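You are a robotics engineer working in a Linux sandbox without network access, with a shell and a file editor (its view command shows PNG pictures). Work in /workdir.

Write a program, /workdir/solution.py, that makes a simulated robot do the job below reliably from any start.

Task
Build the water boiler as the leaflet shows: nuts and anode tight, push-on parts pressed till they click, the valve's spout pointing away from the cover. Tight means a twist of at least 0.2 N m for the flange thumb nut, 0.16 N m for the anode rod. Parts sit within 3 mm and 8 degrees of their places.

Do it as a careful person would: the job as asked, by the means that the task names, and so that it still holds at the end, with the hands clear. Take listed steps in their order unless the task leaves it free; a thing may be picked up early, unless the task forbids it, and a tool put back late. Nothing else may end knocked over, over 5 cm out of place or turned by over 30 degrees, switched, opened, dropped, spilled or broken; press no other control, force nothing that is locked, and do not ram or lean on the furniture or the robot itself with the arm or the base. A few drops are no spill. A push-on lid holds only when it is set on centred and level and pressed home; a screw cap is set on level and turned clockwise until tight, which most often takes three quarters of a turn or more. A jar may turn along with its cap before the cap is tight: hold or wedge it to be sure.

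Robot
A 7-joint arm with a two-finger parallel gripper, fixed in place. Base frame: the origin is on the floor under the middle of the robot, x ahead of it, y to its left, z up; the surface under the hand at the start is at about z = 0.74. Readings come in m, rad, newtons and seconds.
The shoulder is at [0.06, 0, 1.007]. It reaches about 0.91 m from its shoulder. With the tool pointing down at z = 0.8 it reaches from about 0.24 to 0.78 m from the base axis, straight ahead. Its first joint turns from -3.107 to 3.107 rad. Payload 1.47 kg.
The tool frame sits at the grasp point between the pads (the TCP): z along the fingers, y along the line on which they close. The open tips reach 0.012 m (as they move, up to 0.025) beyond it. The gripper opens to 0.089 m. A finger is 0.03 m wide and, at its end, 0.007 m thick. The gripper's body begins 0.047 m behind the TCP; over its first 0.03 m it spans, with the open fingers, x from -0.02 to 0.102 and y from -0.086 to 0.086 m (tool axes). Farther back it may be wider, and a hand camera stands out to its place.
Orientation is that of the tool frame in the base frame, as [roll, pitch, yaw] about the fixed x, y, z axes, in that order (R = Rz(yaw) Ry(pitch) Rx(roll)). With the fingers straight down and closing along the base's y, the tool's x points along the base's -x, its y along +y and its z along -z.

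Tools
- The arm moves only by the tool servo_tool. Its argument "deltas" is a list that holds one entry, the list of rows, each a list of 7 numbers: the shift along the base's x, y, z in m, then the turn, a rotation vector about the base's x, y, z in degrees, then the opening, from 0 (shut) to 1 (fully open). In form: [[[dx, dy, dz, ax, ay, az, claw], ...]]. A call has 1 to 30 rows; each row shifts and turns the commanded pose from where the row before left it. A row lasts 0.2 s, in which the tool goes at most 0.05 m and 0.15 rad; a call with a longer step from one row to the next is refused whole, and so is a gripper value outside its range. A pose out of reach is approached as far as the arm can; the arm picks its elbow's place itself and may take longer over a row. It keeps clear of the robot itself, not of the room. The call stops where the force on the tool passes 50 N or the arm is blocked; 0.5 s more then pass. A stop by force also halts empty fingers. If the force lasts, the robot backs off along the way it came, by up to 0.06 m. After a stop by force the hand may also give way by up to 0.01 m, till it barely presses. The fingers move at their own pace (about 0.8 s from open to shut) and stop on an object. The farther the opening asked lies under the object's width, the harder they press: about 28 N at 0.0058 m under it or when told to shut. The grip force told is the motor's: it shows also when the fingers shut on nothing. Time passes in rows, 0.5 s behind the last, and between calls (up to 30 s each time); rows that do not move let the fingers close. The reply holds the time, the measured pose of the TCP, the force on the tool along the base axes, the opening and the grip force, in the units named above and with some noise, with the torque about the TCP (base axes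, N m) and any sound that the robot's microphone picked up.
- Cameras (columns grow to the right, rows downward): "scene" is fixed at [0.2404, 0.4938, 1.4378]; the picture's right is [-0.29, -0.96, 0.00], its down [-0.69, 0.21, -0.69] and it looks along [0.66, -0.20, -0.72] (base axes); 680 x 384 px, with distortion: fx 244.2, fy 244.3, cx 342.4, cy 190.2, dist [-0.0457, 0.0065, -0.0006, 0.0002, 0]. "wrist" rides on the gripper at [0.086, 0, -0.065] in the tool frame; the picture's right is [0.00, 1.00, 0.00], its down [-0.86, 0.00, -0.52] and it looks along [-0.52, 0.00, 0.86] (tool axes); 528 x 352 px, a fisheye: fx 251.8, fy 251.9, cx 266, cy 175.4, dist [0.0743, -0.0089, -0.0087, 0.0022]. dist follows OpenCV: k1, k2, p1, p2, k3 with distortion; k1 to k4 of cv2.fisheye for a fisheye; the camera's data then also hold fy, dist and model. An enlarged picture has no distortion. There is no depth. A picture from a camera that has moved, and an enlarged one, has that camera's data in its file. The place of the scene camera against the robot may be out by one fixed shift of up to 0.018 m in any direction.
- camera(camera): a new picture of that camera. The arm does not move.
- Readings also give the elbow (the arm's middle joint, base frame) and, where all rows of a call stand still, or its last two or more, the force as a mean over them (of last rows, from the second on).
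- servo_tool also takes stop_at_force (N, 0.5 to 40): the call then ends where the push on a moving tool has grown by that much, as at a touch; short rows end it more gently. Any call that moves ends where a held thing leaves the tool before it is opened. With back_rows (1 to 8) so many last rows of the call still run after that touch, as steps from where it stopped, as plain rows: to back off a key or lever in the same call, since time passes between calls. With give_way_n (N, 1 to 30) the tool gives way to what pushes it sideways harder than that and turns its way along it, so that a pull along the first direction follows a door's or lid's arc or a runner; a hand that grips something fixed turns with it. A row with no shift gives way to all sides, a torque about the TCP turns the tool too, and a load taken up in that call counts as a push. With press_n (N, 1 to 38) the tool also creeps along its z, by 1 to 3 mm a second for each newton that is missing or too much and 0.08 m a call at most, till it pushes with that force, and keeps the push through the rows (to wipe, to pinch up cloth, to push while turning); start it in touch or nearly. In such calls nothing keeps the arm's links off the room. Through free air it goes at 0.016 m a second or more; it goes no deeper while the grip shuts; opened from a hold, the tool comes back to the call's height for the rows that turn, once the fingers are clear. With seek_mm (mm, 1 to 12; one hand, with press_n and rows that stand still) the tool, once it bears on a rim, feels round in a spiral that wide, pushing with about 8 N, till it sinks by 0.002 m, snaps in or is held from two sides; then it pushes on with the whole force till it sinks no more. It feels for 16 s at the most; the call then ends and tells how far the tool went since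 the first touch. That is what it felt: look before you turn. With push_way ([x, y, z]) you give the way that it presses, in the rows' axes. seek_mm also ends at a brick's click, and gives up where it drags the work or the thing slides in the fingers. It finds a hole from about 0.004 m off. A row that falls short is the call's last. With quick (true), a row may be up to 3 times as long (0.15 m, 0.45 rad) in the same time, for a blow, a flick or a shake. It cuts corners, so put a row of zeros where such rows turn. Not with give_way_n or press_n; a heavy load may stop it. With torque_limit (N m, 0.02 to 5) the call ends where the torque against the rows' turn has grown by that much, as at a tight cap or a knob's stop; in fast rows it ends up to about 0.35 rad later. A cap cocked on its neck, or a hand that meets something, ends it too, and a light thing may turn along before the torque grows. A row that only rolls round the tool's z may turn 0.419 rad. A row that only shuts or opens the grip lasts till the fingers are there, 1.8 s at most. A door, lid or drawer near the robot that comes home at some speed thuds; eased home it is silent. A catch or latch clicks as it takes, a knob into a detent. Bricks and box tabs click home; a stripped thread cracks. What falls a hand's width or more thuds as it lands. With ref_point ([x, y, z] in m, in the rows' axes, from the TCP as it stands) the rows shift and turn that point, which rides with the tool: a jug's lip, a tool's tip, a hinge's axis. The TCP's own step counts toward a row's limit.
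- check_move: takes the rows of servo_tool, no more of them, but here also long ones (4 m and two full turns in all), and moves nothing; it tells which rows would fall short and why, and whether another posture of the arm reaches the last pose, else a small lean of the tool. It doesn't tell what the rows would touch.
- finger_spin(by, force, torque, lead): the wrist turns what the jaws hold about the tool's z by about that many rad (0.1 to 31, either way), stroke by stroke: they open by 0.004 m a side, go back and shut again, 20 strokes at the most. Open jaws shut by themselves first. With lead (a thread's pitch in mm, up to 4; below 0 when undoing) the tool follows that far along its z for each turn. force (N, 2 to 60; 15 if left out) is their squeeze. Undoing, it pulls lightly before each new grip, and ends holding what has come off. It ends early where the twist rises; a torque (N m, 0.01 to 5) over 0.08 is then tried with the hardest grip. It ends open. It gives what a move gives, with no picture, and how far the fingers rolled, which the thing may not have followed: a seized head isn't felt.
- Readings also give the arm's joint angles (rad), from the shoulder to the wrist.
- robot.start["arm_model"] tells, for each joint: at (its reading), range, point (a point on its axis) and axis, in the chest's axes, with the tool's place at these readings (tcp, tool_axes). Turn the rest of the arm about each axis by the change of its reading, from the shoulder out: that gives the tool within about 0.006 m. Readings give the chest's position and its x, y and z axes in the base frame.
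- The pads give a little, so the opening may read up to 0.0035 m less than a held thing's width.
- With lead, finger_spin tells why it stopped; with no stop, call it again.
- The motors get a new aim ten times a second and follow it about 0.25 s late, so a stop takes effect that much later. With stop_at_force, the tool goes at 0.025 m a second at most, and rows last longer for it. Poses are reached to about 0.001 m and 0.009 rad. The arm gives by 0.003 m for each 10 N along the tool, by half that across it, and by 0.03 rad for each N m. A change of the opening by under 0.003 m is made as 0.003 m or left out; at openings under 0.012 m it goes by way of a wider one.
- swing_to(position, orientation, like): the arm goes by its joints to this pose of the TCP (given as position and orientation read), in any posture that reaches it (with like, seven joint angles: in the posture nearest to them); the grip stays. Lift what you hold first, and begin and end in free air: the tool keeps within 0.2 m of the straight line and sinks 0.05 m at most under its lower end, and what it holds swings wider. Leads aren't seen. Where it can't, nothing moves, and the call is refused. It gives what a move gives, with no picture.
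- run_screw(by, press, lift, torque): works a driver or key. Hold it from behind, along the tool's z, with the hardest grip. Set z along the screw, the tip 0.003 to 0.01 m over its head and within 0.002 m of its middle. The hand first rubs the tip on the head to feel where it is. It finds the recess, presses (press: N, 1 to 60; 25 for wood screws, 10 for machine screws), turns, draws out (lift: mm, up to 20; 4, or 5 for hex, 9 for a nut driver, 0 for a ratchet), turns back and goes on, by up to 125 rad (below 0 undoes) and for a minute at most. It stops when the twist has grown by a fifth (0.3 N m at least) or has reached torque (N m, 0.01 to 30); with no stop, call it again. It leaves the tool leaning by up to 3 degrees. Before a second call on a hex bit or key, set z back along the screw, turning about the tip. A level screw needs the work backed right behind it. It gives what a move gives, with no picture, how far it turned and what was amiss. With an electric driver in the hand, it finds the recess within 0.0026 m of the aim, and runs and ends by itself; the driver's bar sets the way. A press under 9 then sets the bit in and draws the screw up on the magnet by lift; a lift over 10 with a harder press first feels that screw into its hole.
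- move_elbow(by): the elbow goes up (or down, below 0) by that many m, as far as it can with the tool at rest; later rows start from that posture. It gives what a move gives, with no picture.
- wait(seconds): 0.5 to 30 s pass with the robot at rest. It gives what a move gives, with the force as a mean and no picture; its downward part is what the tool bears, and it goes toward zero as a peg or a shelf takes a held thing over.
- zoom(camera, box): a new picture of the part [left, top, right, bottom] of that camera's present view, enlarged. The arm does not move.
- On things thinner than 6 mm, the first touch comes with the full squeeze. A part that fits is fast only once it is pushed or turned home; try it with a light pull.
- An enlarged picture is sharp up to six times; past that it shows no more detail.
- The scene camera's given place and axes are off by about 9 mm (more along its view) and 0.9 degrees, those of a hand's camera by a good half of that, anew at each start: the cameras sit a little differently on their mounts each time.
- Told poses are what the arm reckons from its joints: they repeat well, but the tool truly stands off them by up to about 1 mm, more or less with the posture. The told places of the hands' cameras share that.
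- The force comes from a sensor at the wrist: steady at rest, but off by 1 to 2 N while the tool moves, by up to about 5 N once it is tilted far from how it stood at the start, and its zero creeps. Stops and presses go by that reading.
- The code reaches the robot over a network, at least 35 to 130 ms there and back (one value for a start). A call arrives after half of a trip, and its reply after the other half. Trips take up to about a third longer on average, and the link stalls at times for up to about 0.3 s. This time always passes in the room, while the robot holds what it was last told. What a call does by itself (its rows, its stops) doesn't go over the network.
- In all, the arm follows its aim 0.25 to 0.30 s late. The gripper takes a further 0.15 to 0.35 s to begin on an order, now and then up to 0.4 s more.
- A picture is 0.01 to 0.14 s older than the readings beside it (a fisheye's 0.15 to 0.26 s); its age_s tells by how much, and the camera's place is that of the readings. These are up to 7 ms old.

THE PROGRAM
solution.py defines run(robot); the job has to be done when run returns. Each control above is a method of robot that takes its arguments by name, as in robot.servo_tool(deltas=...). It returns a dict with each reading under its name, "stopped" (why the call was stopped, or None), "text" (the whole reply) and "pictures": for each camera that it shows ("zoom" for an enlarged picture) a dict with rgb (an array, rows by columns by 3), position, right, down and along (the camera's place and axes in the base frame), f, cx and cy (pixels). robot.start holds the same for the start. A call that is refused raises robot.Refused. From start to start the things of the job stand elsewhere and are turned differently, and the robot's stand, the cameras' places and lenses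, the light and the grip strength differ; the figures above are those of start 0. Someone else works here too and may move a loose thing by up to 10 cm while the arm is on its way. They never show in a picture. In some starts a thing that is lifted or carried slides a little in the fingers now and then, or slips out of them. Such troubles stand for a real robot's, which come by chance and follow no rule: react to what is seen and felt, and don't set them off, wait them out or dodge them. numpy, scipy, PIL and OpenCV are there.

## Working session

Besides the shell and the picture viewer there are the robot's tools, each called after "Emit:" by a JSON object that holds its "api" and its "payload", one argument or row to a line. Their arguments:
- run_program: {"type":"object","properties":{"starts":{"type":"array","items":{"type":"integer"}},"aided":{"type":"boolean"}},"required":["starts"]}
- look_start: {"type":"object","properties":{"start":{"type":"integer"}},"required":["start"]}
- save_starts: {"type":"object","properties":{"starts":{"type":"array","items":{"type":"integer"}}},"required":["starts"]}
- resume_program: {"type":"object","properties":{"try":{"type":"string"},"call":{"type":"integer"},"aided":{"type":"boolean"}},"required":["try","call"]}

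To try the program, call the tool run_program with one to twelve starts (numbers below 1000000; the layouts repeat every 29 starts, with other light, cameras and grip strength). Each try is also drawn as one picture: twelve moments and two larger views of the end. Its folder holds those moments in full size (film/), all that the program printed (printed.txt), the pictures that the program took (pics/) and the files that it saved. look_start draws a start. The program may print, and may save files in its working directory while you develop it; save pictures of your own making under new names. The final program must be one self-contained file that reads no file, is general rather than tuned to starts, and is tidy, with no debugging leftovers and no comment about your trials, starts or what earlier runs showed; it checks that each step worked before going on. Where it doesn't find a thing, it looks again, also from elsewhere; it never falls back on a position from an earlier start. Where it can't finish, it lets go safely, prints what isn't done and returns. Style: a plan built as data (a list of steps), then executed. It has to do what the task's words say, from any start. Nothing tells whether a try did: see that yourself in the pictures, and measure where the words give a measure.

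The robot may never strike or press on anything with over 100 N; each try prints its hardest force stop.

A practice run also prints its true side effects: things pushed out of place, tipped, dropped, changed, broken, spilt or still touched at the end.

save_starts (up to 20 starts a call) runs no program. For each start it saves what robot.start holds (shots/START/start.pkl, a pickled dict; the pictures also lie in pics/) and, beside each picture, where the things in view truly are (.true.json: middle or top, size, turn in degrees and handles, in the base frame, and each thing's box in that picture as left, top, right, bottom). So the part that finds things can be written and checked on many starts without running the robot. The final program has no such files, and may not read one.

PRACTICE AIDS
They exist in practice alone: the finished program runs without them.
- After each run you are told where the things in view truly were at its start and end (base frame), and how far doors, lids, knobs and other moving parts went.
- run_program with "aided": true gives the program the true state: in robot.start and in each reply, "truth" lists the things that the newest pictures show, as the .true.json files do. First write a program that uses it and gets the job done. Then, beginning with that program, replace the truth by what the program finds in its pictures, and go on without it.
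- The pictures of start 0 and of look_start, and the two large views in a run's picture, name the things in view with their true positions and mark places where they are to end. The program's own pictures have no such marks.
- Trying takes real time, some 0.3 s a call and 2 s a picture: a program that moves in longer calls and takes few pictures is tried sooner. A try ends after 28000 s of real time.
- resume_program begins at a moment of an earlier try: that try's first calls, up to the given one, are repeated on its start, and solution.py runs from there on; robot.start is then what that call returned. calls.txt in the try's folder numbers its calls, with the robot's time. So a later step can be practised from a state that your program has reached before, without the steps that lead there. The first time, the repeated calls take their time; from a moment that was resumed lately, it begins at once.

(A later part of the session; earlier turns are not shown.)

```bash
cd /workdir && cat src/20_parts.py | sed -n 1,98p | cut -c1-175
```

```text
# ---------------------------------------------------------------- the hand

def tip_depth(width):
    """How far the finger tips reach beyond the TCP; they swing on an arc as they close."""
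    return np.sqrt(0.055 ** 2 - (width / 2 - 0.009) ** 2) - 0.0299


def hand_solids(width):
    """The fingers, knuckles, body, camera and wrist in the tool frame, at an opening."""
    half, tip = width / MM / 2, tip_depth(width) / MM
    solids = []
    for s in (-1, 1):
        solids += [Block("finger", (-16.2, s * (half - 0.2), tip - 43), (16.2, s * (half + 7.2), tip + 0.2)),
                   Block("finger", (-10, s * half, tip - 43), (10, s * (half + 14), tip - 9)),
                   Block("link", (-15, s * (half + 1), tip - 75), (15, s * (half + 21), tip - 39)),
                   Block("link", (-10, s * (half + 10), -85), (10, s * (half + 35), tip - 50)),
                   Block("link", (-9, s * 50, -90), (9, s * (half * 0.65 + 58), tip - 62))]
    return solids + [Block("body", (-20, -52, -100), (32, 52, -47)), Block("body", (-38, -52, -190), (38, 52, -100)),
                     Block("body", (-58, -19, -122), (-30, 19, -82)), Block("unseen", (38, -8, -130), (80, 8, -90)),
                     Block("unseen", (72, -17, -102), (112, 17, -62)), rod("unseen", 43, -300, -190)]


class Hand:
    """The hand at an opening: what its camera sees of it, and points on its tips, fingers and the rest."""

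    def __init__(self, width):
        solids = hand_solids(width)
        self.shape = Shape(*[s for s in solids if s.colour != "unseen"])
        self.fingers = np.vstack([s.skin(4 * MM) for s in solids if s.colour == "finger"])
        self.rest = np.vstack([s.skin(11 * MM) for s in solids if s.colour != "finger"])
        self.tips = np.array([(x, side * (width / 2 + y), tip_depth(width))
                              for x in np.linspace(-16, 16, 9) * MM for y in (0, 7 * MM) for side in (-1, 1)])


def hand_at(width, known=functools.lru_cache(maxsize=200)(Hand)):
    return known(round(2 * width / MM) * MM / 2)


# ---------------------------------------------------------------- the things on the table

FLANGE, ANODE_BOSS, LAMP_HOLDER, HOT_PIPE, COLD_PIPE = (-70, 0), (52, 20), (52, -60), (122, 50), (122, -50)
BOLT_SQUARE = [(-42, -42), (42, 42), (-42, 42), (42, -42)]
STUDS = [(FLANGE[0] + x, FLANGE[1] + y) for x, y in BOLT_SQUARE]

SHAPES = {
    "tank": Shape(
        Block("white", (-160, -90, 0), (160, 90, 100), 24.7), hole(20.7, 100, at(*FLANGE)),
        tube("steel", 30.9, 33.8, 100.15, 105, at(*FLANGE)),
        tube("steel", 8.4, 13.9, 100.15, 107, at(*ANODE_BOSS)), hole(8.3, 106.8, at(*ANODE_BOSS)),
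        tube("black", 7, 9.9, 100.15, 110, at(*LAMP_HOLDER)), hole(6.9, 109.8, at(*LAMP_HOLDER), "black"),
        *[rod("copper", 9.9, 100.15, 134, at(*pipe), (0, 1.6)) for pipe in (HOT_PIPE, COLD_PIPE)],
        *[rod("steel", 6.8, 100.15, 112.3, at(*stud)) for stud in STUDS],
        *[rod("steel", 3.95, 112.45, 144, at(*stud), (0, 1)) for stud in STUDS]),
    "gasket": Shape(tube("black", 21.55, 28.9, 0, 12, None, (0, 1.9))),
    "element": Shape(
        Block("steel", (-56, -56, 69.3), (56, 56, 72.3)), rod("copper", 17, 0, 69.1), rod("brass", 16.9, 72.45, 94.3),
        hole(3.7, 94.3), *[hole(4.8, 72.3, at(*bolt)) for bolt in BOLT_SQUARE]),
    "bush": Shape(tube("brown", 4.9, 8.85, 0.3, 12)),
    "nut": Shape(tube("brass", 4.4, 13.3, 4.4, 14), tube("brass", 4.4, 8, 0, 4.25), hole(4.3, 13.8)),
    "anode": Shape(rod("zinc", 7.5, 0, 76, None, (1.5, 0)), rod("brass", 14.6, 76.15, 89)),
    "thermostat": Shape(rod("copper", 3, 0, 85, None, (1, 0)), rod("grey", 18.5, 85.15, 105, None, (0, 1)),
                        rod("steel", 3.7, 105.15, 137, None, (0, 0.8))),
    "anode cap": Shape(cup("green", 15.3, 23, 19, 26, (1.5, 1.8))),
    "cover": Shape(Block("grey", (-62.8, -62.8, 0), (62.8, 62.8, 64.5)), rod("grey", 24, 64.65, 78), hole(5.6, 78)),
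    "lamp": Shape(rod("black", 5.5, 0, 10, None, (1, 0)), rod("orange", 8.8, 10.15, 25, None, (0, 3))),
    "knob": Shape(cup("black", 4, 11, 17.1, 18, (1.8, 2.7))),
    "blue collar": Shape(tube("blue", 10.8, 18, 0, 11, None, (0.9, 1))),
    "red collar": Shape(tube("red", 10.8, 18, 0, 11, None, (0.9, 1))),
    "pipe cap": Shape(cup("white", 10.3, 19, 15.1, 26, (2, 3))),
    "valve": Shape(rod("brass", 15, 0, 42, None, (0, 1.5)), rod("black", 10.9, 42.15, 56, None, (0, 2)),
                   rod("brass", 4.4, 14, 30, at(0, 0, 31.5) @ turn(y=90 * DEG))),
    "rack": Shape(Block("wood", (-89, -27.5, 0), (89, 27.5, 90)),
                  hole(3.5, 90, at(-59.4, 0)), hole(8, 90, at(5.4, 0)), hole(6, 90, at(62.4, 0))),
    "stand": Shape(Block("wood", (-50, -50, 0), (50, 50, 75)), hole(20, 75)),
    "leaflet": Shape(Block("white", (0, -211, 0), (1.5, 211, 300), place=turn(y=25 * DEG)),
                     Block("table", (-14, -211, 0), (-0.5, 211, 0.1))),
}

# How a thing can lie: the angle of its axis from upright and its roll about that axis, in degrees.
UPRIGHT, UPSIDE_DOWN, ON_SIDE = (0, 0), (180, 0), (90, 0)
RESTS = {
    "element": [UPRIGHT, (60.5, 0), (150.6, 0), UPSIDE_DOWN],
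    "anode": [(84.6, 0), UPSIDE_DOWN],
    "thermostat": [ON_SIDE, (79.7, 0)],
    "valve": [(90, 70), (90, -70), UPRIGHT, UPSIDE_DOWN],
    **dict.fromkeys(["nut", "anode cap", "cover", "lamp", "knob", "pipe cap"], [UPRIGHT, ON_SIDE, UPSIDE_DOWN]),
    **dict.fromkeys(["gasket", "bush", "blue collar", "red collar"], [UPRIGHT, ON_SIDE]),
    **dict.fromkeys(["tank", "rack", "stand", "leaflet"], [UPRIGHT]),
}


def resting(shape, rest):
    """The pose of a thing that lies in this way on the plane z = 0, with its middle over the origin."""
    pose = turn(y=rest[0] * DEG) @ turn(z=rest[1] * DEG)
    middle = apply(pose, shape.middle * UP)
    return shift(-middle[0], -middle[1], -apply(pose, shape.skin)[:, 2].min()) @ pose
```

```bash
cd /workdir && python3 - <<'E'
exec(open('dev.py').read())
D=studies('035',210)
r,sc,t,P=state(D,184,'study')
ims=[draw(p,[(t.shape,r['pose'])]) for p in P]
ims=[cv2.resize(i,(330,330)) for i in ims]
cv2.imwrite('v/a.png',np.hstack(ims))
print('ok')
E
```

```text
ok
```

View /workdir/v/a.png

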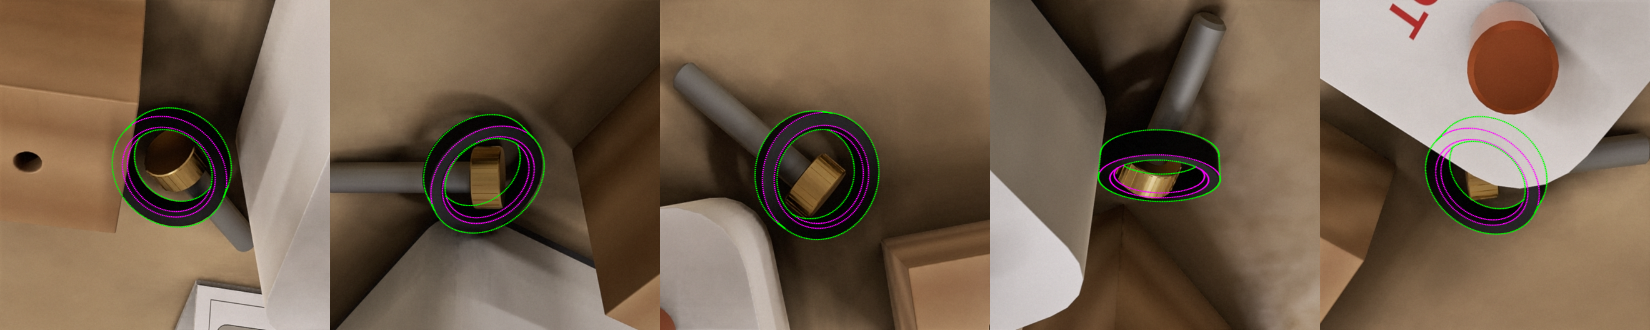

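```bash
cd /workdir && cp -r src src_037 && python3 - <<'E'
from ed import *
sub('src/70_plan.py',
('''        yield from ((way, 2 * solid.radius, line) for way in ring if abs(way[2]) < 0.51)
''','''        for way in ring[np.abs(ring[:, 2]) < 0.51]:
            yield way, 2 * solid.radius, line
            if kind == "gasket":
                yield from ((side * way, GASKET_WALL, line + (solid.radius - GASKET_WALL / 2) * way) for side in (-1, 1))
'''),
('''APPROACH, RELEASE_GAP = 0.06, 0.009
''','''APPROACH, RELEASE_GAP = 0.06, 0.009
GASKET_WALL = 0.0145   # how thick it seems to flat pads
'''),
('''                    yield cost, tool, width, bearing
''','''                    if self.thing.kind == "gasket" and endwise < 0.5 and (width > GASKET_WALL) == self.is_threaded:
                        cost += 8   # it is taken by its wall only where it lies round something
                    yield cost, tool, width, bearing
'''),
('''        self.strains = {}
''','''        self.strains = {}
        self.is_threaded = relief.room(thing.middle, 16) < 0
'''))
E
cat > ex/t210.py <<'E'
exec(open('dev.py').read())
D=studies('035',210)
for n in (148,184,224,261):
    r,sc,t,P=state(D,n,'study'); t.pose=r['pose']; t.trust=.9
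    B=builder(D,sc); rel=sc.relief(t); t0=time.time()
    p=B.planner(PLAN[0],t); g=p.best()
    g2=GraspPlanner(B.arm,rel,t,[t.pose],(-60,60)).best()
    f=lambda g: g and (round(g.cost,1), g.width,g.opening,g.grip[:3,3].round(4),round(np.arctan2(*(t.pose@inverse(g.grip))[2,[0,2]]*[1,-1])/DEG))
    print(n,p.is_threaded,rel.room(t.middle,16),f(g),f(g2),round(time.time()-t0,1))
E
python3 ex/t210.py
```

```text
148 True -0.011307253315380628 (np.float64(13.1), np.float64(0.0578), np.float64(0.0738), array([-0.    ,  0.    ,  0.0289]), -30) (np.float64(11.6), np.float64(0.0578), np.float64(0.0738), array([-0.0059,  0.    ,  0.0256]), -5) 5.8
184 True -0.01502998945818479 None (np.float64(15.7), np.float64(0.0578), np.float64(0.0658), array([-0.0066,  0.    ,  0.0287]), -5) 5.8
224 True -0.013318537724185342 None (np.float64(16.2), np.float64(0.0578), np.float64(0.0738), array([-0.0071,  0.    ,  0.0268]), 0) 5.6
261 True -0.014124524457287624 None (np.float64(11.6), np.float64(0.0578), np.float64(0.0738), array([-0.0022,  0.    ,  0.0266]), -5) 5.6
```

```bash
cd /workdir && python3 - <<'E'
from ed import *
sub('src/80_build.py',
('''        arm.fingers(grasp.width - (GASKET_SQUEEZE if thing.kind == "gasket" else SQUEEZE))
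''','''        arm.fingers(grasp.width - (GASKET_SQUEEZE if squashes(thing, grasp.width) else SQUEEZE))
'''),
('''        if self.held.kind == "gasket" and self.span > 0.03:
''','''        if squashes(self.held, self.span):
'''),
('''def lying_poses(thing):
''','''def squashes(thing, span):
    return thing.kind == "gasket" and span > GASKET_WALL


def lying_poses(thing):
'''))
E
cat ex/drop.py | head -40; cat ex/devrun.py
cat > ex/x7.py <<'E'

PLAN[:]=PLAN[:1]
_b=Builder.build
def _build(s,step):
    t=s.scene.of_kind('gasket')[0]; k=int(abs(s.arm.mount[0,3])*1e7)%4
    spot=[(STUDS[1][0]+12,STUDS[1][1]+6),(HOT_PIPE[0]-6,HOT_PIPE[1]-3),(STUDS[3][0]+11,STUDS[3][1]),(COLD_PIPE[0]-2,COLD_PIPE[1]+1)][k]
    def go(c):
        st=Step('gasket',spot,144,103,100,100); target=s.fetch(st,t)
        s.travel(shift(z=.06)@target@inverse(s.grip)); s.glide(shift(z=.036)@target@inverse(s.grip)); s.release(); s.leave(t); t.pose=target
    s.persist('x',go); print('PUT',k,spot)
    return _b(s,step)
Builder.build=_build
E
./mk.sh ex/hook.py ex/x7.py
```

```text
# ======== practice: let parts go on the way, then recover
import zlib
_call=Arm.call
def _dropcall(s,control,**a):
    rng=G['rng']
    if G.get('drop') and control=='servo_tool' and G['B'].held and sum(np.hypot(r[0],r[1]) for r in a['deltas'][0])>0.03:
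        rows=a['deltas'][0]; k=int(rng.integers(1,max(2,min(len(rows),G['drop'])))); G['drop']=0
        wide=min(1,(G['B'].span+0.012)/FULL_OPENING); s.opening=wide*FULL_OPENING
        a['deltas']=[rows[:k]+[[*r[:6],wide] for r in (rows[k:]+[[0]*7]*4)[:4]]]
        print(f'  LETGO[{_n()}] at row {k} of {len(rows)}')
    _call(s,control,**a)
Arm.call=_dropcall
def _carry(B,step,thing,drop):
    target=B.fetch(step,thing); G['drop']=drop
    try:
        B.travel(shift(z=(step.entry+HOVER-step.loose)*MM)@target@inverse(B.grip))
    except Trouble:
        if B.held or G['drop'] or not drop: G['drop']=0; raise
        return B.recover()
    G['drop']=0; B.look_at_held(); _fresh_truth(thing.kind); p=B.arm.pose@B.grip
    print(f'  HELD {thing.kind} tilt {tilt(p)/DEG:.0f}',_truth(thing.kind,apply(p,thing.shape.middle))); B.put_aside()
def _flip(B,thing):
    for _ in range(4):
        if not B.locate(thing): raise Trouble('lost while flipping')
        if tilt(thing.pose)>140*DEG: print('  FLIPPED'); return
        thing.pose=end_over_end(thing.shape,thing.pose)
        if not B.restage(thing): thing.pose=end_over_end(thing.shape,thing.pose); print('  NO FLIP'); return
def _run(robot):
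    global ATTEMPTS
    ATTEMPTS=2
    rng=G['rng']=np.random.default_rng(zlib.crc32(robot.start['pictures']['wrist']['rgb'][:3].tobytes()))
    B=Builder(robot); B.uncover=lambda t:(_ for _ in ()).throw(Trouble('not found'))
    B.persist('survey',lambda c:B.survey(c*7*DEG))
    steps={s.part:s for s in PLAN}
    flip=str(rng.choice(['nut','anode cap','knob','pipe cap']))
    pool=['gasket','bush','nut','anode','thermostat','anode cap','cover','lamp','knob','red collar','pipe cap','valve']; w=np.array([1,1.5,2.5,1.5,1,1,2,1.5,1,.7,1,1])
    kinds=[flip]+[str(k) for k in rng.choice(pool,COUNT,False,w/w.sum())]+['element']
    for i,kind in enumerate(kinds):
        step=steps[kind]; thing=max(B.scene.of_kind(kind),key=lambda t:t.trust); _step(B,step)


# ======== dev helpers
import pickle, time, os
_log=open('log.txt','w',buffering=1); _print=print
def print(*a,**k): _print(*a,**k,file=_log)
class Spy:
    "wraps the robot, counts calls, logs"
    def __init__(s, robot, n=0, start=None):
        s.r=robot; s.n=n; s.start=start or robot.start; s.Refused=robot.Refused; s.truth=robot.start.get('truth',[]); s.verbose=False
    def __getattr__(s,name):
        def f(**k):
            try: r=getattr(s.r,name)(**k)
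            except s.Refused as e:
                print(f'  [{s.n}] {name} REFUSED {e}'); raise
            s.n+=1
            if 'truth' in r: s.truth=r['truth']
            known=('time','position','orientation','force','wrist_torque','gripper_width','finger_force','joint angles','elbow','joints allow','chest','mean force')
            extra=[l for l in r['text'].split('\n') if not l.startswith(known)]
            if name not in('zoom','camera','check_move','move_elbow') and (s.verbose or extra or r['stopped']):
                print(f'  [{s.n}] {name}',{a:b for a,b in k.items() if a not in('deltas','like','position','orientation')},'t',r['time'],'p',r['position'],'f',r['force'],'tq',r['wrist_torque'],'w',r['gripper_width'],r['finger_force'],'|',' / '.join(extra),'' if not r['stopped'] or any(r['stopped'] in l for l in extra) else r['stopped'])
            return r
        return f
np.set_printoptions(precision=4,suppress=True,linewidth=200)
```

Emit:
{"api": "run_program", "payload": {
  "starts": [0,1,2,3,5]
}}

```text
start 0: the program ran to its end; ended at 348 s after 228 calls; force stops 0; side effects: none; picture: runs/038_start0/film.png
truly, at the start (base frame, m): boiler tank middle [0.505, 0.05, 0.812], turned -91.0 degrees; flange gasket middle [0.679, -0.133, 0.746], turned -87.0 degrees; heating element middle [0.356, -0.414, 0.794], turned -85.0 degrees; insulating bush middle [0.342, 0.352, 0.746], turned -173.0 degrees; insulating bush middle [0.531, 0.25, 0.746], turned 11.0 degrees; insulating bush middle [0.414, 0.47, 0.746], turned 83.0 degrees; insulating bush middle [0.309, 0.188, 0.746], turned -112.0 degrees; red pipe collar middle [0.334, 0.093, 0.745], turned 51.0 degrees; blue pipe collar middle [0.533, 0.489, 0.745], turned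 -131.0 degrees; flange thumb nut middle [0.298, -0.116, 0.747], turned 12.0 degrees; flange thumb nut middle [0.354, -0.178, 0.747], turned -82.0 degrees; flange thumb nut middle [0.65, -0.362, 0.747], turned 51.0 degrees; rod thermostat middle [0.651, -0.004, 0.759], turned 74.0 degrees; terminal cover middle [0.729, 0.37, 0.779], turned 119.0 degrees; thermostat knob middle [0.595, 0.521, 0.749], turned -94.0 degrees; anode rod middle [0.269, -0.249, 0.749], turned -129.0 degrees
truly, at the end (base frame, m): boiler tank middle [0.505, 0.05, 0.812], turned -91.0 degrees; flange gasket middle [0.507, 0.121, 0.846], turned -71.0 degrees; heating element middle [0.356, -0.414, 0.794], turned -85.0 degrees; insulating bush middle [0.342, 0.352, 0.746], turned -173.0 degrees; insulating bush middle [0.531, 0.25, 0.746], turned 11.0 degrees; insulating bush middle [0.414, 0.47, 0.746], turned 83.0 degrees; insulating bush middle [0.309, 0.188, 0.746], turned -112.0 degrees; red pipe collar middle [0.334, 0.093, 0.745], turned 51.0 degrees; blue pipe collar middle [0.533, 0.489, 0.745], turned -131.0 degrees; flange thumb nut middle [0.298, -0.116, 0.747], turned 12.0 degrees; flange thumb nut middle [0.6, -0.201, 0.747], turned 171.0 degrees; flange thumb nut middle [0.354, -0.178, 0.747], turned -82.0 degrees; flange thumb nut middle [0.65, -0.362, 0.747], turned 51.0 degrees; rod thermostat middle [0.651, -0.004, 0.759], turned 74.0 degrees; terminal cover middle [0.729, 0.37, 0.779], turned 119.0 degrees; thermostat knob middle [0.595, 0.521, 0.749], turned -94.0 degrees

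start 1: the program ran to its end; ended at 325 s after 211 calls; force stops 0; side effects: none; picture: runs/038_start1/film.png
truly, at the start (base frame, m): boiler tank middle [0.5, 0.242, 0.812], turned -53.0 degrees; flange gasket middle [0.622, -0.001, 0.746], turned 120.0 degrees; heating element middle [0.656, -0.215, 0.794], turned -51.0 degrees; insulating bush middle [0.226, 0.669, 0.746], turned -173.0 degrees; insulating bush middle [0.168, 0.327, 0.746], turned 146.0 degrees; insulating bush middle [0.306, 0.249, 0.746], turned 18.0 degrees; insulating bush middle [0.535, 0.599, 0.746], turned -7.0 degrees; red pipe collar middle [0.145, 0.47, 0.745], turned -46.0 degrees; blue pipe collar middle [0.287, 0.435, 0.745], turned -36.0 degrees; flange thumb nut middle [0.851, -0.024, 0.747], turned 2.0 degrees; flange thumb nut middle [0.691, -0.076, 0.747], turned -155.0 degrees; flange thumb nut middle [0.454, 0.017, 0.747], turned -77.0 degrees; flange thumb nut middle [0.701, 0.209, 0.747], turned 147.0 degrees; rod thermostat middle [0.384, 0.111, 0.759], turned -67.0 degrees; terminal cover middle [0.41, 0.507, 0.779], turned -148.0 degrees; thermostat knob middle [0.228, 0.367, 0.749], turned 154.0 degrees
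truly, at the end (base frame, m): boiler tank middle [0.5, 0.242, 0.812], turned -53.0 degrees; flange gasket middle [0.458, 0.298, 0.846], turned -80.0 degrees; heating element middle [0.656, -0.215, 0.794], turned -51.0 degrees; insulating bush middle [0.226, 0.669, 0.746], turned -173.0 degrees; insulating bush middle [0.168, 0.327, 0.746], turned 146.0 degrees; insulating bush middle [0.306, 0.249, 0.746], turned 18.0 degrees; insulating bush middle [0.535, 0.599, 0.746], turned -7.0 degrees; red pipe collar middle [0.145, 0.47, 0.745], turned -46.0 degrees; blue pipe collar middle [0.287, 0.435, 0.745], turned -36.0 degrees; flange thumb nut middle [0.851, -0.024, 0.747], turned 2.0 degrees; flange thumb nut middle [0.691, -0.076, 0.747], turned -155.0 degrees; flange thumb nut middle [0.454, 0.017, 0.747], turned -77.0 degrees; flange thumb nut middle [0.701, 0.209, 0.747], turned 147.0 degrees; rod thermostat middle [0.384, 0.111, 0.759], turned -67.0 degrees; terminal cover middle [0.41, 0.507, 0.779], turned -148.0 degrees; thermostat knob middle [0.228, 0.367, 0.749], turned 154.0 degrees

start 2: the program ran to its end; ended at 389 s after 265 calls; force stops 0; side effects: none; picture: runs/038_start2/film.png
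truly, at the start (base frame, m): boiler tank middle [0.425, 0.368, 0.812], turned -38.0 degrees; flange gasket middle [0.842, 0.047, 0.746], turned -99.0 degrees; heating element middle [0.655, -0.04, 0.794], turned -80.0 degrees; insulating bush middle [0.619, 0.377, 0.746], turned -147.0 degrees; insulating bush middle [0.483, 0.538, 0.746], turned 91.0 degrees; insulating bush middle [0.195, 0.451, 0.746], turned 59.0 degrees; insulating bush middle [0.151, 0.486, 0.746], turned 174.0 degrees; red pipe collar middle [0.137, 0.581, 0.745], turned -170.0 degrees; blue pipe collar middle [0.062, 0.728, 0.745], turned 67.0 degrees; flange thumb nut middle [0.206, 0.37, 0.747], turned -46.0 degrees; flange thumb nut middle [0.394, 0.106, 0.747], turned 147.0 degrees; flange thumb nut middle [0.503, 0.021, 0.747], turned 86.0 degrees; flange thumb nut middle [0.741, 0.101, 0.747], turned -143.0 degrees; rod thermostat middle [0.342, 0.184, 0.759], turned -163.0 degrees; terminal cover middle [0.283, 0.651, 0.779], turned 83.0 degrees; thermostat knob middle [0.017, 0.507, 0.749], turned 138.0 degrees
truly, at the end (base frame, m): boiler tank middle [0.425, 0.368, 0.812], turned -38.0 degrees; flange gasket middle [0.37, 0.412, 0.846], turned -80.0 degrees; heating element middle [0.655, -0.04, 0.794], turned -80.0 degrees; insulating bush middle [0.619, 0.377, 0.746], turned -147.0 degrees; insulating bush middle [0.483, 0.538, 0.746], turned 91.0 degrees; insulating bush middle [0.195, 0.451, 0.746], turned 59.0 degrees; insulating bush middle [0.151, 0.486, 0.746], turned 174.0 degrees; red pipe collar middle [0.137, 0.581, 0.745], turned -170.0 degrees; blue pipe collar middle [0.062, 0.728, 0.745], turned 67.0 degrees; flange thumb nut middle [0.206, 0.37, 0.747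], turned -46.0 degrees; flange thumb nut middle [0.394, 0.106, 0.747], turned 147.0 degrees; flange thumb nut middle [0.503, 0.021, 0.747], turned 86.0 degrees; rod thermostat middle [0.342, 0.184, 0.759], turned -163.0 degrees; terminal cover middle [0.283, 0.651, 0.779], turned 83.0 degrees; thermostat knob middle [0.017, 0.507, 0.749], turned 138.0 degrees; anode rod middle [0.596, 0.104, 0.752], turned -36.0 degrees

start 3: the program ran to its end; ended at 353 s after 231 calls; force stops 0; side effects: none; picture: runs/038_start3/film.png
truly, at the start (base frame, m): boiler tank middle [0.495, -0.085, 0.812], turned -91.0 degrees; flange gasket middle [0.348, -0.249, 0.746], turned -104.0 degrees; heating element middle [0.347, -0.503, 0.794], turned -88.0 degrees; insulating bush middle [0.316, -0.091, 0.746], turned 56.0 degrees; insulating bush middle [0.403, 0.132, 0.746], turned -174.0 degrees; insulating bush middle [0.562, 0.316, 0.746], turned 99.0 degrees; insulating bush middle [0.579, 0.222, 0.746], turned 46.0 degrees; red pipe collar middle [0.356, 0.004, 0.745], turned -27.0 degrees; blue pipe collar middle [0.435, 0.469, 0.745], turned 48.0 degrees; flange thumb nut middle [0.663, -0.192, 0.747], turned -57.0 degrees; flange thumb nut middle [0.366, -0.145, 0.747], turned -92.0 degrees; flange thumb nut middle [0.506, -0.535, 0.747], turned -154.0 degrees; flange thumb nut middle [0.453, -0.575, 0.747], turned 33.0 degrees; rod thermostat middle [0.381, -0.35, 0.759], turned -180.0 degrees; terminal cover middle [0.682, 0.069, 0.779], turned -92.0 degrees; thermostat knob middle [0.529, 0.137, 0.749], turned 11.0 degrees
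truly, at the end (base frame, m): boiler tank middle [0.495, -0.085, 0.812], turned -91.0 degrees; flange gasket middle [0.497, -0.015, 0.846], turned 93.0 degrees; heating element middle [0.347, -0.503, 0.794], turned -88.0 degrees; insulating bush middle [0.316, -0.091, 0.746], turned 56.0 degrees; insulating bush middle [0.403, 0.132, 0.746], turned -174.0 degrees; insulating bush middle [0.562, 0.316, 0.746], turned 99.0 degrees; insulating bush middle [0.579, 0.222, 0.746], turned 46.0 degrees; red pipe collar middle [0.356, 0.004, 0.745], turned -27.0 degrees; blue pipe collar middle [0.435, 0.469, 0.745], turned 48.0 degrees; flange thumb nut middle [0.663, -0.192, 0.747], turned -57.0 degrees; flange thumb nut middle [0.366, -0.145, 0.747], turned -92.0 degrees; flange thumb nut middle [0.453, -0.575, 0.747], turned 33.0 degrees; rod thermostat middle [0.381, -0.35, 0.759], turned -180.0 degrees; terminal cover middle [0.682, 0.069, 0.779], turned -92.0 degrees; thermostat knob middle [0.529, 0.137, 0.749], turned 11.0 degrees; anode rod middle [0.641, -0.38, 0.751], turned -90.0 degrees

start 5: the program ran to its end; ended at 355 s after 225 calls; force stops 0; side effects: none; picture: runs/038_start5/film.png
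truly, at the start (base frame, m): boiler tank middle [0.477, 0.067, 0.812], turned -86.0 degrees; flange gasket middle [0.318, -0.149, 0.746], turned 163.0 degrees; heating element middle [0.367, -0.358, 0.794], turned -93.0 degrees; insulating bush middle [0.455, 0.408, 0.746], turned -165.0 degrees; insulating bush middle [0.321, 0.176, 0.746], turned -101.0 degrees; insulating bush middle [0.41, 0.441, 0.746], turned -42.0 degrees; insulating bush middle [0.278, 0.39, 0.746], turned -150.0 degrees; blue pipe collar middle [0.296, 0.285, 0.745], turned -158.0 degrees; flange thumb nut middle [0.64, -0.122, 0.747], turned -172.0 degrees; flange thumb nut middle [0.635, -0.05, 0.747], turned -157.0 degrees; flange thumb nut middle [0.327, 0.033, 0.747], turned -58.0 degrees; flange thumb nut middle [0.61, -0.422, 0.747], turned -91.0 degrees; rod thermostat middle [0.469, -0.248, 0.759], turned -89.0 degrees; terminal cover middle [0.589, 0.351, 0.779], turned -116.0 degrees; thermostat knob middle [0.327, 0.125, 0.749], turned 143.0 degrees; anode rod middle [0.609, -0.23, 0.751], turned 19.0 degrees
truly, at the end (base frame, m): boiler tank middle [0.477, 0.067, 0.812], turned -86.0 degrees; flange gasket middle [0.473, 0.137, 0.846], turned 114.0 degrees; heating element middle [0.367, -0.358, 0.794], turned -93.0 degrees; insulating bush middle [0.455, 0.408, 0.746], turned -165.0 degrees; insulating bush middle [0.321, 0.176, 0.746], turned -101.0 degrees; insulating bush middle [0.41, 0.441, 0.746], turned -42.0 degrees; insulating bush middle [0.278, 0.39, 0.746], turned -150.0 degrees; red pipe collar middle [0.612, 0.173, 0.745], turned -158.0 degrees; blue pipe collar middle [0.296, 0.285, 0.745], turned -158.0 degrees; flange thumb nut middle [0.64, -0.122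, 0.747], turned -172.0 degrees; flange thumb nut middle [0.635, -0.05, 0.747], turned -157.0 degrees; flange thumb nut middle [0.327, 0.033, 0.747], turned -58.0 degrees; flange thumb nut middle [0.61, -0.422, 0.747], turned -91.0 degrees; rod thermostat middle [0.469, -0.248, 0.759], turned -89.0 degrees; terminal cover middle [0.589, 0.351, 0.779], turned -116.0 degrees; thermostat knob middle [0.327, 0.125, 0.749], turned 143.0 degrees
```

```bash
cd /workdir && cp -al runs/038_* keep/; for s in 0 1 2 3 5; do echo "-- $s"; sed -n '/PUT/,$p' runs/038_start$s/log.txt | grep -E "PUT|take\[|STUDY|TROUBLE|suspect|release|held w|LOOKS|leant|sv|fit_held" | sed 's/ t [0-9.]* p \[[^]]*\]//; s/ tq \[[^]]*\]//' | cut -c1-150; done
```

```text
-- 0
PUT 3 (120, -49)
  STUDY[154] gasket views 5 trust 0.98 at [ 0.454 -0.068  0.845] tilt 0 
 take[154] gasket at [ 0.454 -0.068  0.845] tilt 0 lean 0 0 roll 0.0 cost 9.1 w 57.8 73.8 grip [-0.   0.  23.9] 
   held w 0.058 27.9 f [-0.3  0.3 -0.7] q [-0.13 -0.09 -0.04  2.44 -0.    0.8  -0.53]
   fit[169] fit_held gasket d [-1.   1.7  0.6] [-0.1  0.   2. ] 0.42
   release[171] foot [ 291.8 -100.5   -1.5] tilt 0.2 f [-0.1  0.1  0. ] 
  STUDY[206] gasket views 5 trust 0.98 at [ 0.4   -0.24   0.746] tilt 0 
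 take[206] gasket at [ 0.4   -0.24   0.746] tilt 0 lean 0 0 roll 0.0 cost 3.2 w 57.8 73.8 grip [-0.  -0.  28.9] 
   held w 0.0441 3.3 f [-0.5  0.3 -0.1] q [-0.85  0.18  0.23  2.45 -0.09  0.51  0.25]
   fit[219] fit_held gasket d [ 0.1  0.2 -3.8] [-0.1 -0.4 -1.2] 0.95
   release[222] foot [-70.4   0.7  98.8] tilt 0.0 f [-0.5  0.3  0.1] 
   LOOKS HOME gasket True
-- 1
PUT 3 (120, -49)
  STUDY[147] gasket views 5 trust 0.99 at [0.533 0.117 0.846] tilt 0 
 take[147] gasket at [0.533 0.117 0.846] tilt 0 lean 0 0 roll -0.0 cost 9.1 w 57.8 73.8 grip [-0.   0.  23.9] 
   held w 0.0575 28.4 f [-0.1 -0.1  0. ] q [ 0.02  0.17  0.23  2.12 -0.05  0.86 -0.26]
   fit[161] fit_held gasket d [ 1.2 -1.3 -6.8] [ 0.4 -0.1 -2.5] 0.61
   release[163] foot [269.3 -78.1  -0.1] tilt 0.3 f [-0.1 -0.1  0. ] 
  STUDY[188] gasket views 5 trust 0.98 at [ 0.6   -0.02   0.746] tilt 0 
 take[188] gasket at [ 0.6   -0.02   0.746] tilt 0 lean 0 0 roll 0.0 cost 3.3 w 57.8 73.8 grip [ 4.   0.  28.9] 
   held w 0.0439 2.4 f [-0.6  0.   0.4] q [-0.4   0.52  0.38  1.96 -0.29  0.72  0.51]
   fit[202] fit_held gasket d [-0.9 -0.6 -1.5] [-0.  -0.1  0.2] 0.93
   release[205] foot [-70.8  -0.   98.8] tilt 0.4 f [-0.3  0.   0.6] 
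   LOOKS HOME gasket True
-- 2
PUT 2 (-17, -42)
  STUDY[154] gasket views 5 trust 0.99 at [0.384 0.345 0.846] tilt 0 
 take[154] gasket at [0.384 0.345 0.846] tilt 0 lean 0 0 roll -0.0 cost 9.1 w 57.8 73.8 grip [-0.   0.  23.9] 
   held w 0.0581 28.0 f [ 0.2 -0.1  0.3] q [ 0.55  0.13  0.28  2.17 -0.05  0.84 -0.4 ]
   fit[169] fit_held gasket d [-2.1  0.2 -0.2] [ 0.2 -0.3  0.4] 0.42
   release[171] foot [ 210.6 -173.7   -0.6] tilt 0.4 f [ 0.2 -0.1  0.1] 
  STUDY[199] gasket views 5 trust 0.99 at [0.48  0.1   0.746] tilt 0 
 take[199] gasket at [0.48  0.1   0.746] tilt 0 lean 0 0 roll 0.0 cost 3.2 w 57.8 73.8 grip [ 0.  -0.  28.9] 
   held w 0.0441 3.5 f [ 0.5 -0.6  0.1] q [-0.05  0.23  0.28  2.39 -0.12  0.54  0.21]
TROUBLE[210] the gasket is not in the fingers ['put_on', 'insert', 'travel', 'glide', 'check_hold']
  STUDY[234] gasket views 5 trust 0.97 at [0.392 0.39  0.85 ] tilt 9 
 take[242] gasket at [0.392 0.39  0.85 ] tilt 9 lean 0 0 roll -0.16 cost 3.4 w 57.8 73.8 grip [ 0.   0.  28.9] 
   held w 0.0441 2.6 f [ 0.1 -0.3 -0.4] q [ 0.81  0.23 -0.01  2.02  0.21  0.9  -0.11]
   fit[256] fit_held gasket d [0.1 0.3 0. ] [1.2 0.7 0.4] 0.95
   release[259] foot [-70.2   0.1  98.8] tilt 0.0 f [-0.1 -0.3  0.9] 
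   LOOKS HOME gasket True
-- 3
PUT 2 (-17, -42)
  STUDY[159] gasket views 5 trust 0.99 at [ 0.453 -0.067  0.847] tilt 0 
 take[159] gasket at [ 0.453 -0.067  0.847] tilt 0 lean 0 0 roll 0.0 cost 9.1 w 57.8 73.8 grip [ 0.   0.  23.9] 
   held w 0.0575 28.0 f [ 0.  -0.5 -0.2] q [-0.25 -0.1   0.08  2.44  0.01  0.8  -0.53]
   fit[173] fit_held gasket d [0.7 0.7 5.3] [0.4 0.1 0.2] 0.49
   release[175] foot [-304.7  -42.1   -0.6] tilt 0.2 f [-0.3 -0.5 -0.3] 
  STUDY[208] gasket views 5 trust 0.99 at [0.46  0.219 0.746] tilt 0 
 take[208] gasket at [0.46  0.219 0.746] tilt 0 lean 0 0 roll -0.0 cost 3.2 w 57.8 73.8 grip [-0.   0.  28.9] 
   held w 0.0444 4.0 f [-0.4 -0.4 -0.6] q [ 0.22  0.3   0.27  2.29 -0.14  0.56  0.09]
   fit[222] fit_held gasket d [-0.4  0.3 -0.8] [-0.1 -0.2 -0.3] 0.95
   release[225] foot [-70.3  -0.2  99.3] tilt 0.1 f [ 0.  -0.2  0.8] 
   LOOKS HOME gasket True
-- 5
PUT 0 (-16, 48)
  STUDY[158] gasket views 5 trust 0.97 at [0.525 0.086 0.846] tilt 0 
 take[158] gasket at [0.525 0.086 0.846] tilt 0 lean 15 15 roll 0.0 cost 11.2 w 57.8 73.8 grip [-9.6  0.  25.7] 
   held w 0.0571 27.7 f [-0.8 -0.3 -0.5] q [-0.17  0.04  0.41  2.33 -0.37  0.63  1.12]
   fit[172] fit_held gasket d [-0.   0.5 -8.2] [ 0.8  0.1 -4.7] 0.96
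   release[174] foot [ 39.  159.3  -2. ] tilt 0.2 f [ 0.7 -0.2 -0.3] 
  STUDY[202] gasket views 5 trust 0.86 at [0.64  0.039 0.746] tilt 0 
 take[202] gasket at [0.64  0.039 0.746] tilt 0 lean 5 5 roll -0.0 cost 5.5 w 57.8 65.8 grip [-8.5 -0.  28.9] 
   held w 0.0437 2.5 f [-0.3 -0.4 -0.2] q [-0.07  0.59  0.17  1.82 -0.24  0.68  0.94]
   fit[216] fit_held gasket d [-0.3 -0.4 -1.2] [0.1 0.1 1.4] 0.94
   release[219] foot [-71.4   0.6 100.2] tilt 0.2 f [-0.2  0.   0.2] 
   LOOKS HOME gasket True
```

```bash
cd /workdir && cp src_037/70_plan.py src/70_plan.py && sed -i 's/span > GASKET_WALL/span > 0.03/' src/80_build.py && cat > ex/x6.py <<'E'

def run(robot):
    def rows(r,op,**k):
        a=robot.servo_tool(deltas=[[[*x,0,0,0,op/.0887] for x in r]],**k); _print(a['position'][2],a['gripper_width'],a['finger_force'],a['force'],(a['stopped'] or '')[:45]); return a
    a=rows([[0,0,0]],.0428); a=rows([[0,0,0]],.0428)
    for k in range(8):
        robot.zoom(camera='wrist',box=[146,40,386,280]); rows([[0,0,.004],[0,0,0]],.0428)
E
./mk.sh ex/x6.py
```

```text
(no output)
```

Emit:
{"api": "resume_program", "payload": {
  "try": "035_start210",
  "call": 190
}}

```text
start 210: the program ran to its end; ended at 294 s after 18 calls; force stops 0; side effects: none; picture: runs/039_start210/film.png
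truly, at the start (base frame, m): boiler tank middle [0.501, 0.052, 0.812], turned -95.0 degrees; flange gasket middle [0.583, -0.29, 0.746], turned 132.0 degrees; heating element middle [0.3, -0.368, 0.794], turned -95.0 degrees; insulating bush middle [0.65, 0.162, 0.746], turned 111.0 degrees; insulating bush middle [0.397, 0.207, 0.746], turned -104.0 degrees; insulating bush middle [0.312, 0.226, 0.746], turned 117.0 degrees; insulating bush middle [0.416, 0.248, 0.746], turned 98.0 degrees; red pipe collar middle [0.316, 0.03, 0.745], turned 105.0 degrees; blue pipe collar middle [0.398, 0.303, 0.745], turned -47.0 degrees; flange thumb nut middle [0.335, -0.049, 0.747], turned -56.0 degrees; flange thumb nut middle [0.654, -0.324, 0.747], turned -105.0 degrees; flange thumb nut middle [0.281, -0.253, 0.747], turned 64.0 degrees; flange thumb nut middle [0.294, -0.175, 0.747], turned -69.0 degrees; rod thermostat middle [0.423, -0.31, 0.759], turned 96.0 degrees; terminal cover middle [0.567, 0.316, 0.779], turned -81.0 degrees; thermostat knob middle [0.329, 0.283, 0.749], turned 23.0 degrees
truly, at the end (base frame, m): boiler tank middle [0.501, 0.052, 0.812], turned -95.0 degrees; flange gasket middle [0.575, -0.138, 0.756], turned 159.0 degrees; heating element middle [0.3, -0.368, 0.794], turned -95.0 degrees; insulating bush middle [0.65, 0.162, 0.746], turned 111.0 degrees; red pipe collar middle [0.316, 0.03, 0.745], turned 105.0 degrees; flange thumb nut middle [0.335, -0.049, 0.747], turned -56.0 degrees; flange thumb nut middle [0.654, -0.324, 0.747], turned -105.0 degrees; flange thumb nut middle [0.281, -0.253, 0.747], turned 64.0 degrees; flange thumb nut middle [0.294, -0.175, 0.747], turned -69.0 degrees; rod thermostat middle [0.423, -0.31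, 0.759], turned 96.0 degrees; terminal cover middle [0.567, 0.316, 0.779], turned -81.0 degrees; anode rod middle [0.6, -0.12, 0.751], turned 128.0 degrees; pilot lens middle [0.347, -0.129, 0.749], turned 64.0 degrees; safety valve middle [0.699, 0.345, 0.752], turned -104.0 degrees; pipe end cap middle [0.463, 0.482, 0.753], turned -22.0 degrees; rod holder middle [0.498, -0.252, 0.785], turned -96.0 degrees
0.776 0.0581 28.3 [-0.5, -0.2, -0.1] 
0.7761 0.0581 28.1 [-0.3, 0.0, -0.2] 
0.7805 0.0581 28.3 [0.0, -0.4, -0.4] 
0.7844 0.0581 27.3 [0.1, -0.4, -0.6] 
0.7888 0.0581 28.2 [0.2, -0.3, -0.5] 
0.7927 0.0562 28.0 [0.0, -0.4, -0.7] 
0.7969 0.0426 0.1 [-0.1, -0.3, -0.7] stopped in row 2: the held thing left the too
0.8009 0.0426 0.0 [0.1, -0.3, -0.3] 
0.805 0.0426 0.2 [-0.1, -0.4, -0.6] 
0.8091 0.0426 0.1 [-0.2, -0.2, -0.4]
```

```bash
cd /workdir && python3 mont.py v/a.png 4 0.7 $(ls runs/039_start210/pics/*_zoom.png | sort -t/ -k4 -n | tail -8) && echo done
```

```text
done
```

View /workdir/v/a.png

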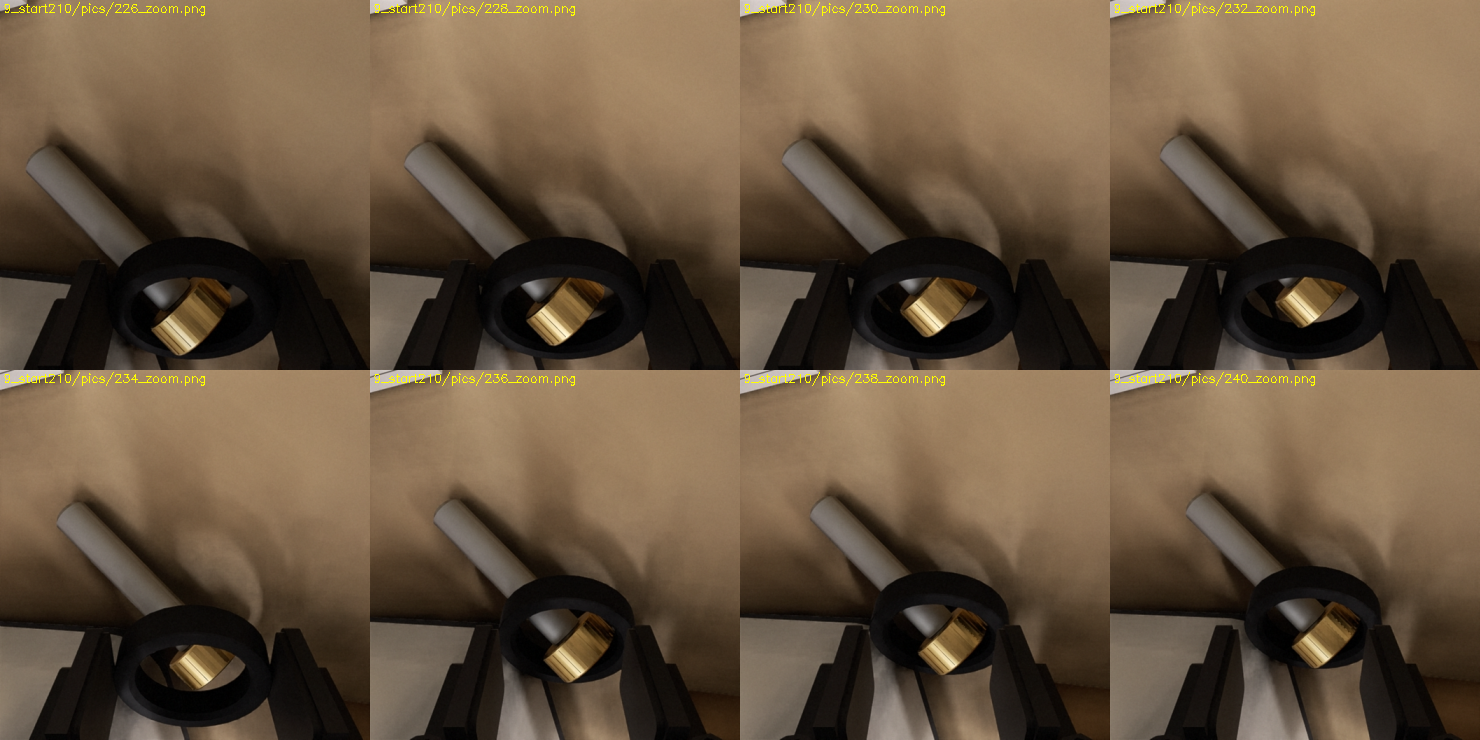

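```bash
cd /workdir && python3 - <<'E'
from ed import *
sub('src/70_plan.py',
('''        good = (firmness > 1.5) & (shut > -0.6 * MM) & (wide > 1.8 * MM)
''','''        needs_depth = thing.kind == "gasket" and self.relief.room(thing.middle, 16) < 0   # it gives once its bore is free
        good = (firmness > (7 if needs_depth else 1.5)) & (shut > -0.6 * MM) & (wide > 1.8 * MM)
'''))
E
cat > ex/t210.py <<'E'
exec(open('dev.py').read())
for run,s,ns in (('035',210,(148,184,224,261)),('038',0,(154,)),('038',2,(154,234)),('038',5,(158,))):
  D=studies(run,s)
  for n in ns:
    r,sc,t,P=state(D,n,'study'); t.pose=r['pose']; t.trust=.9
    B=builder(D,sc); rel=sc.relief(t); t0=time.time()
    p=B.planner(PLAN[0],t); g=p.best()
    g2=GraspPlanner(B.arm,rel,t,[t.pose],(-60,60)).best(); g3=None
    if g2:
        for targets in B.resting_places(t):
            g3=GraspPlanner(B.arm,rel,t,targets).best()
            if g3: break
    f=lambda g: g and f'cost {g.cost:.1f} w {g.width:.3f} {g.opening:.3f} grip {g.grip[:3,3].round(4)} lean {np.arctan2(*(t.pose@inverse(g.grip))[2,[0,2]]*[1,-1])/DEG:.0f} z {g.target[2,3]:.3f} tilt {tilt(g.target)/DEG:.0f}'
    print(s,n,round(float(rel.room(t.middle,16)),3),f(g),'|',f(g2),'|',f(g3),round(time.time()-t0,1))
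E
python3 ex/t210.py
```

```text
210 148 -0.011 None | cost 4.0 w 0.058 0.074 grip [ 0.0057 -0.      0.0214] lean -5 z 0.756 tilt 34 | cost 5.4 w 0.058 0.066 grip [0.004  0.     0.0239] lean -30 z 0.740 tilt 0 2.8
210 184 -0.015 None | None | None 2.0
210 224 -0.013 None | None | None 1.8
210 261 -0.014 None | cost 9.8 w 0.058 0.074 grip [-0.0024  0.      0.0236] lean -0 z 0.751 tilt 24 | cost 6.5 w 0.058 0.074 grip [-0.0024  0.      0.0236] lean -0 z 0.748 tilt 0 11.2
0 154 -0.029 None | cost 1.1 w 0.058 0.074 grip [-0.      0.      0.0239] lean -0 z 0.839 tilt 0 | cost 1.1 w 0.058 0.074 grip [-0.      0.      0.0239] lean -0 z 0.740 tilt 0 2.2
2 154 -0.038 None | cost 1.1 w 0.058 0.074 grip [-0.     -0.      0.0239] lean 0 z 0.840 tilt 0 | cost 1.1 w 0.058 0.074 grip [-0.      0.      0.0239] lean 0 z 0.740 tilt 0 1.9
2 234 0.005 cost 3.4 w 0.058 0.074 grip [0.     0.     0.0289] lean -0 z 0.840 tilt 0 | cost 1.4 w 0.058 0.074 grip [0.0005 0.     0.0249] lean -0 z 0.844 tilt 9 | cost 1.4 w 0.058 0.074 grip [0.     0.     0.0249] lean -0 z 0.740 tilt 0 4.2
5 158 -0.038 None | cost 1.1 w 0.058 0.074 grip [-0.      0.      0.0239] lean -0 z 0.840 tilt 0 | cost 1.1 w 0.058 0.074 grip [-0.      0.      0.0239] lean -0 z 0.740 tilt 0 3.4
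```

```bash
cd /workdir && python3 - <<'E'
import re
s=open('mkres.py').read()
s=s.replace("sc.things=[Thing(k,SHAPES[k],p,t) for k,p,t in _S['things']]","sc.things=[Thing(k,SHAPES[k],p,t,k==PLAN[0].part) for k,p,t in _S['things']]")
open('mkres.py','w').write(s)
E
python3 mkres.py 035 210 184 0 1 0 && ./mk.sh ex/hook.py ex/res.py
```

```text
(no output)
```

Emit:
{"api": "resume_program", "payload": {
  "try": "035_start210",
  "call": 184
}}

```text
start 210: the program ran to its end; ended at 705 s after 276 calls; force stops 0; side effects: none; picture: runs/040_start210/film.png
truly, at the start (base frame, m): boiler tank middle [0.501, 0.052, 0.812], turned -95.0 degrees; flange gasket middle [0.583, -0.29, 0.746], turned 132.0 degrees; heating element middle [0.3, -0.368, 0.794], turned -95.0 degrees; insulating bush middle [0.65, 0.162, 0.746], turned 111.0 degrees; insulating bush middle [0.397, 0.207, 0.746], turned -104.0 degrees; insulating bush middle [0.312, 0.226, 0.746], turned 117.0 degrees; insulating bush middle [0.416, 0.248, 0.746], turned 98.0 degrees; red pipe collar middle [0.316, 0.03, 0.745], turned 105.0 degrees; blue pipe collar middle [0.398, 0.303, 0.745], turned -47.0 degrees; flange thumb nut middle [0.335, -0.049, 0.747], turned -56.0 degrees; flange thumb nut middle [0.654, -0.324, 0.747], turned -105.0 degrees; flange thumb nut middle [0.281, -0.253, 0.747], turned 64.0 degrees; flange thumb nut middle [0.294, -0.175, 0.747], turned -69.0 degrees; rod thermostat middle [0.423, -0.31, 0.759], turned 96.0 degrees; terminal cover middle [0.567, 0.316, 0.779], turned -81.0 degrees; thermostat knob middle [0.329, 0.283, 0.749], turned 23.0 degrees
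truly, at the end (base frame, m): boiler tank middle [0.501, 0.052, 0.812], turned -95.0 degrees; flange gasket middle [0.507, 0.122, 0.846], turned 121.0 degrees; heating element middle [0.3, -0.368, 0.794], turned -95.0 degrees; insulating bush middle [0.65, 0.162, 0.746], turned 111.0 degrees; insulating bush middle [0.397, 0.207, 0.746], turned -104.0 degrees; insulating bush middle [0.312, 0.226, 0.746], turned 117.0 degrees; insulating bush middle [0.416, 0.248, 0.746], turned 98.0 degrees; red pipe collar middle [0.316, 0.03, 0.745], turned 105.0 degrees; blue pipe collar middle [0.398, 0.303, 0.745], turned -47.0 degrees; flange thumb nut middle [0.335, -0.049, 0.747], turned -56.0 degrees; flange thumb nut middle [0.654, -0.324, 0.747], turned -105.0 degrees; flange thumb nut middle [0.281, -0.253, 0.747], turned 64.0 degrees; flange thumb nut middle [0.294, -0.175, 0.747], turned -69.0 degrees; rod thermostat middle [0.423, -0.31, 0.759], turned 96.0 degrees; terminal cover middle [0.567, 0.316, 0.779], turned -81.0 degrees; thermostat knob middle [0.329, 0.283, 0.749], turned 23.0 degrees
```

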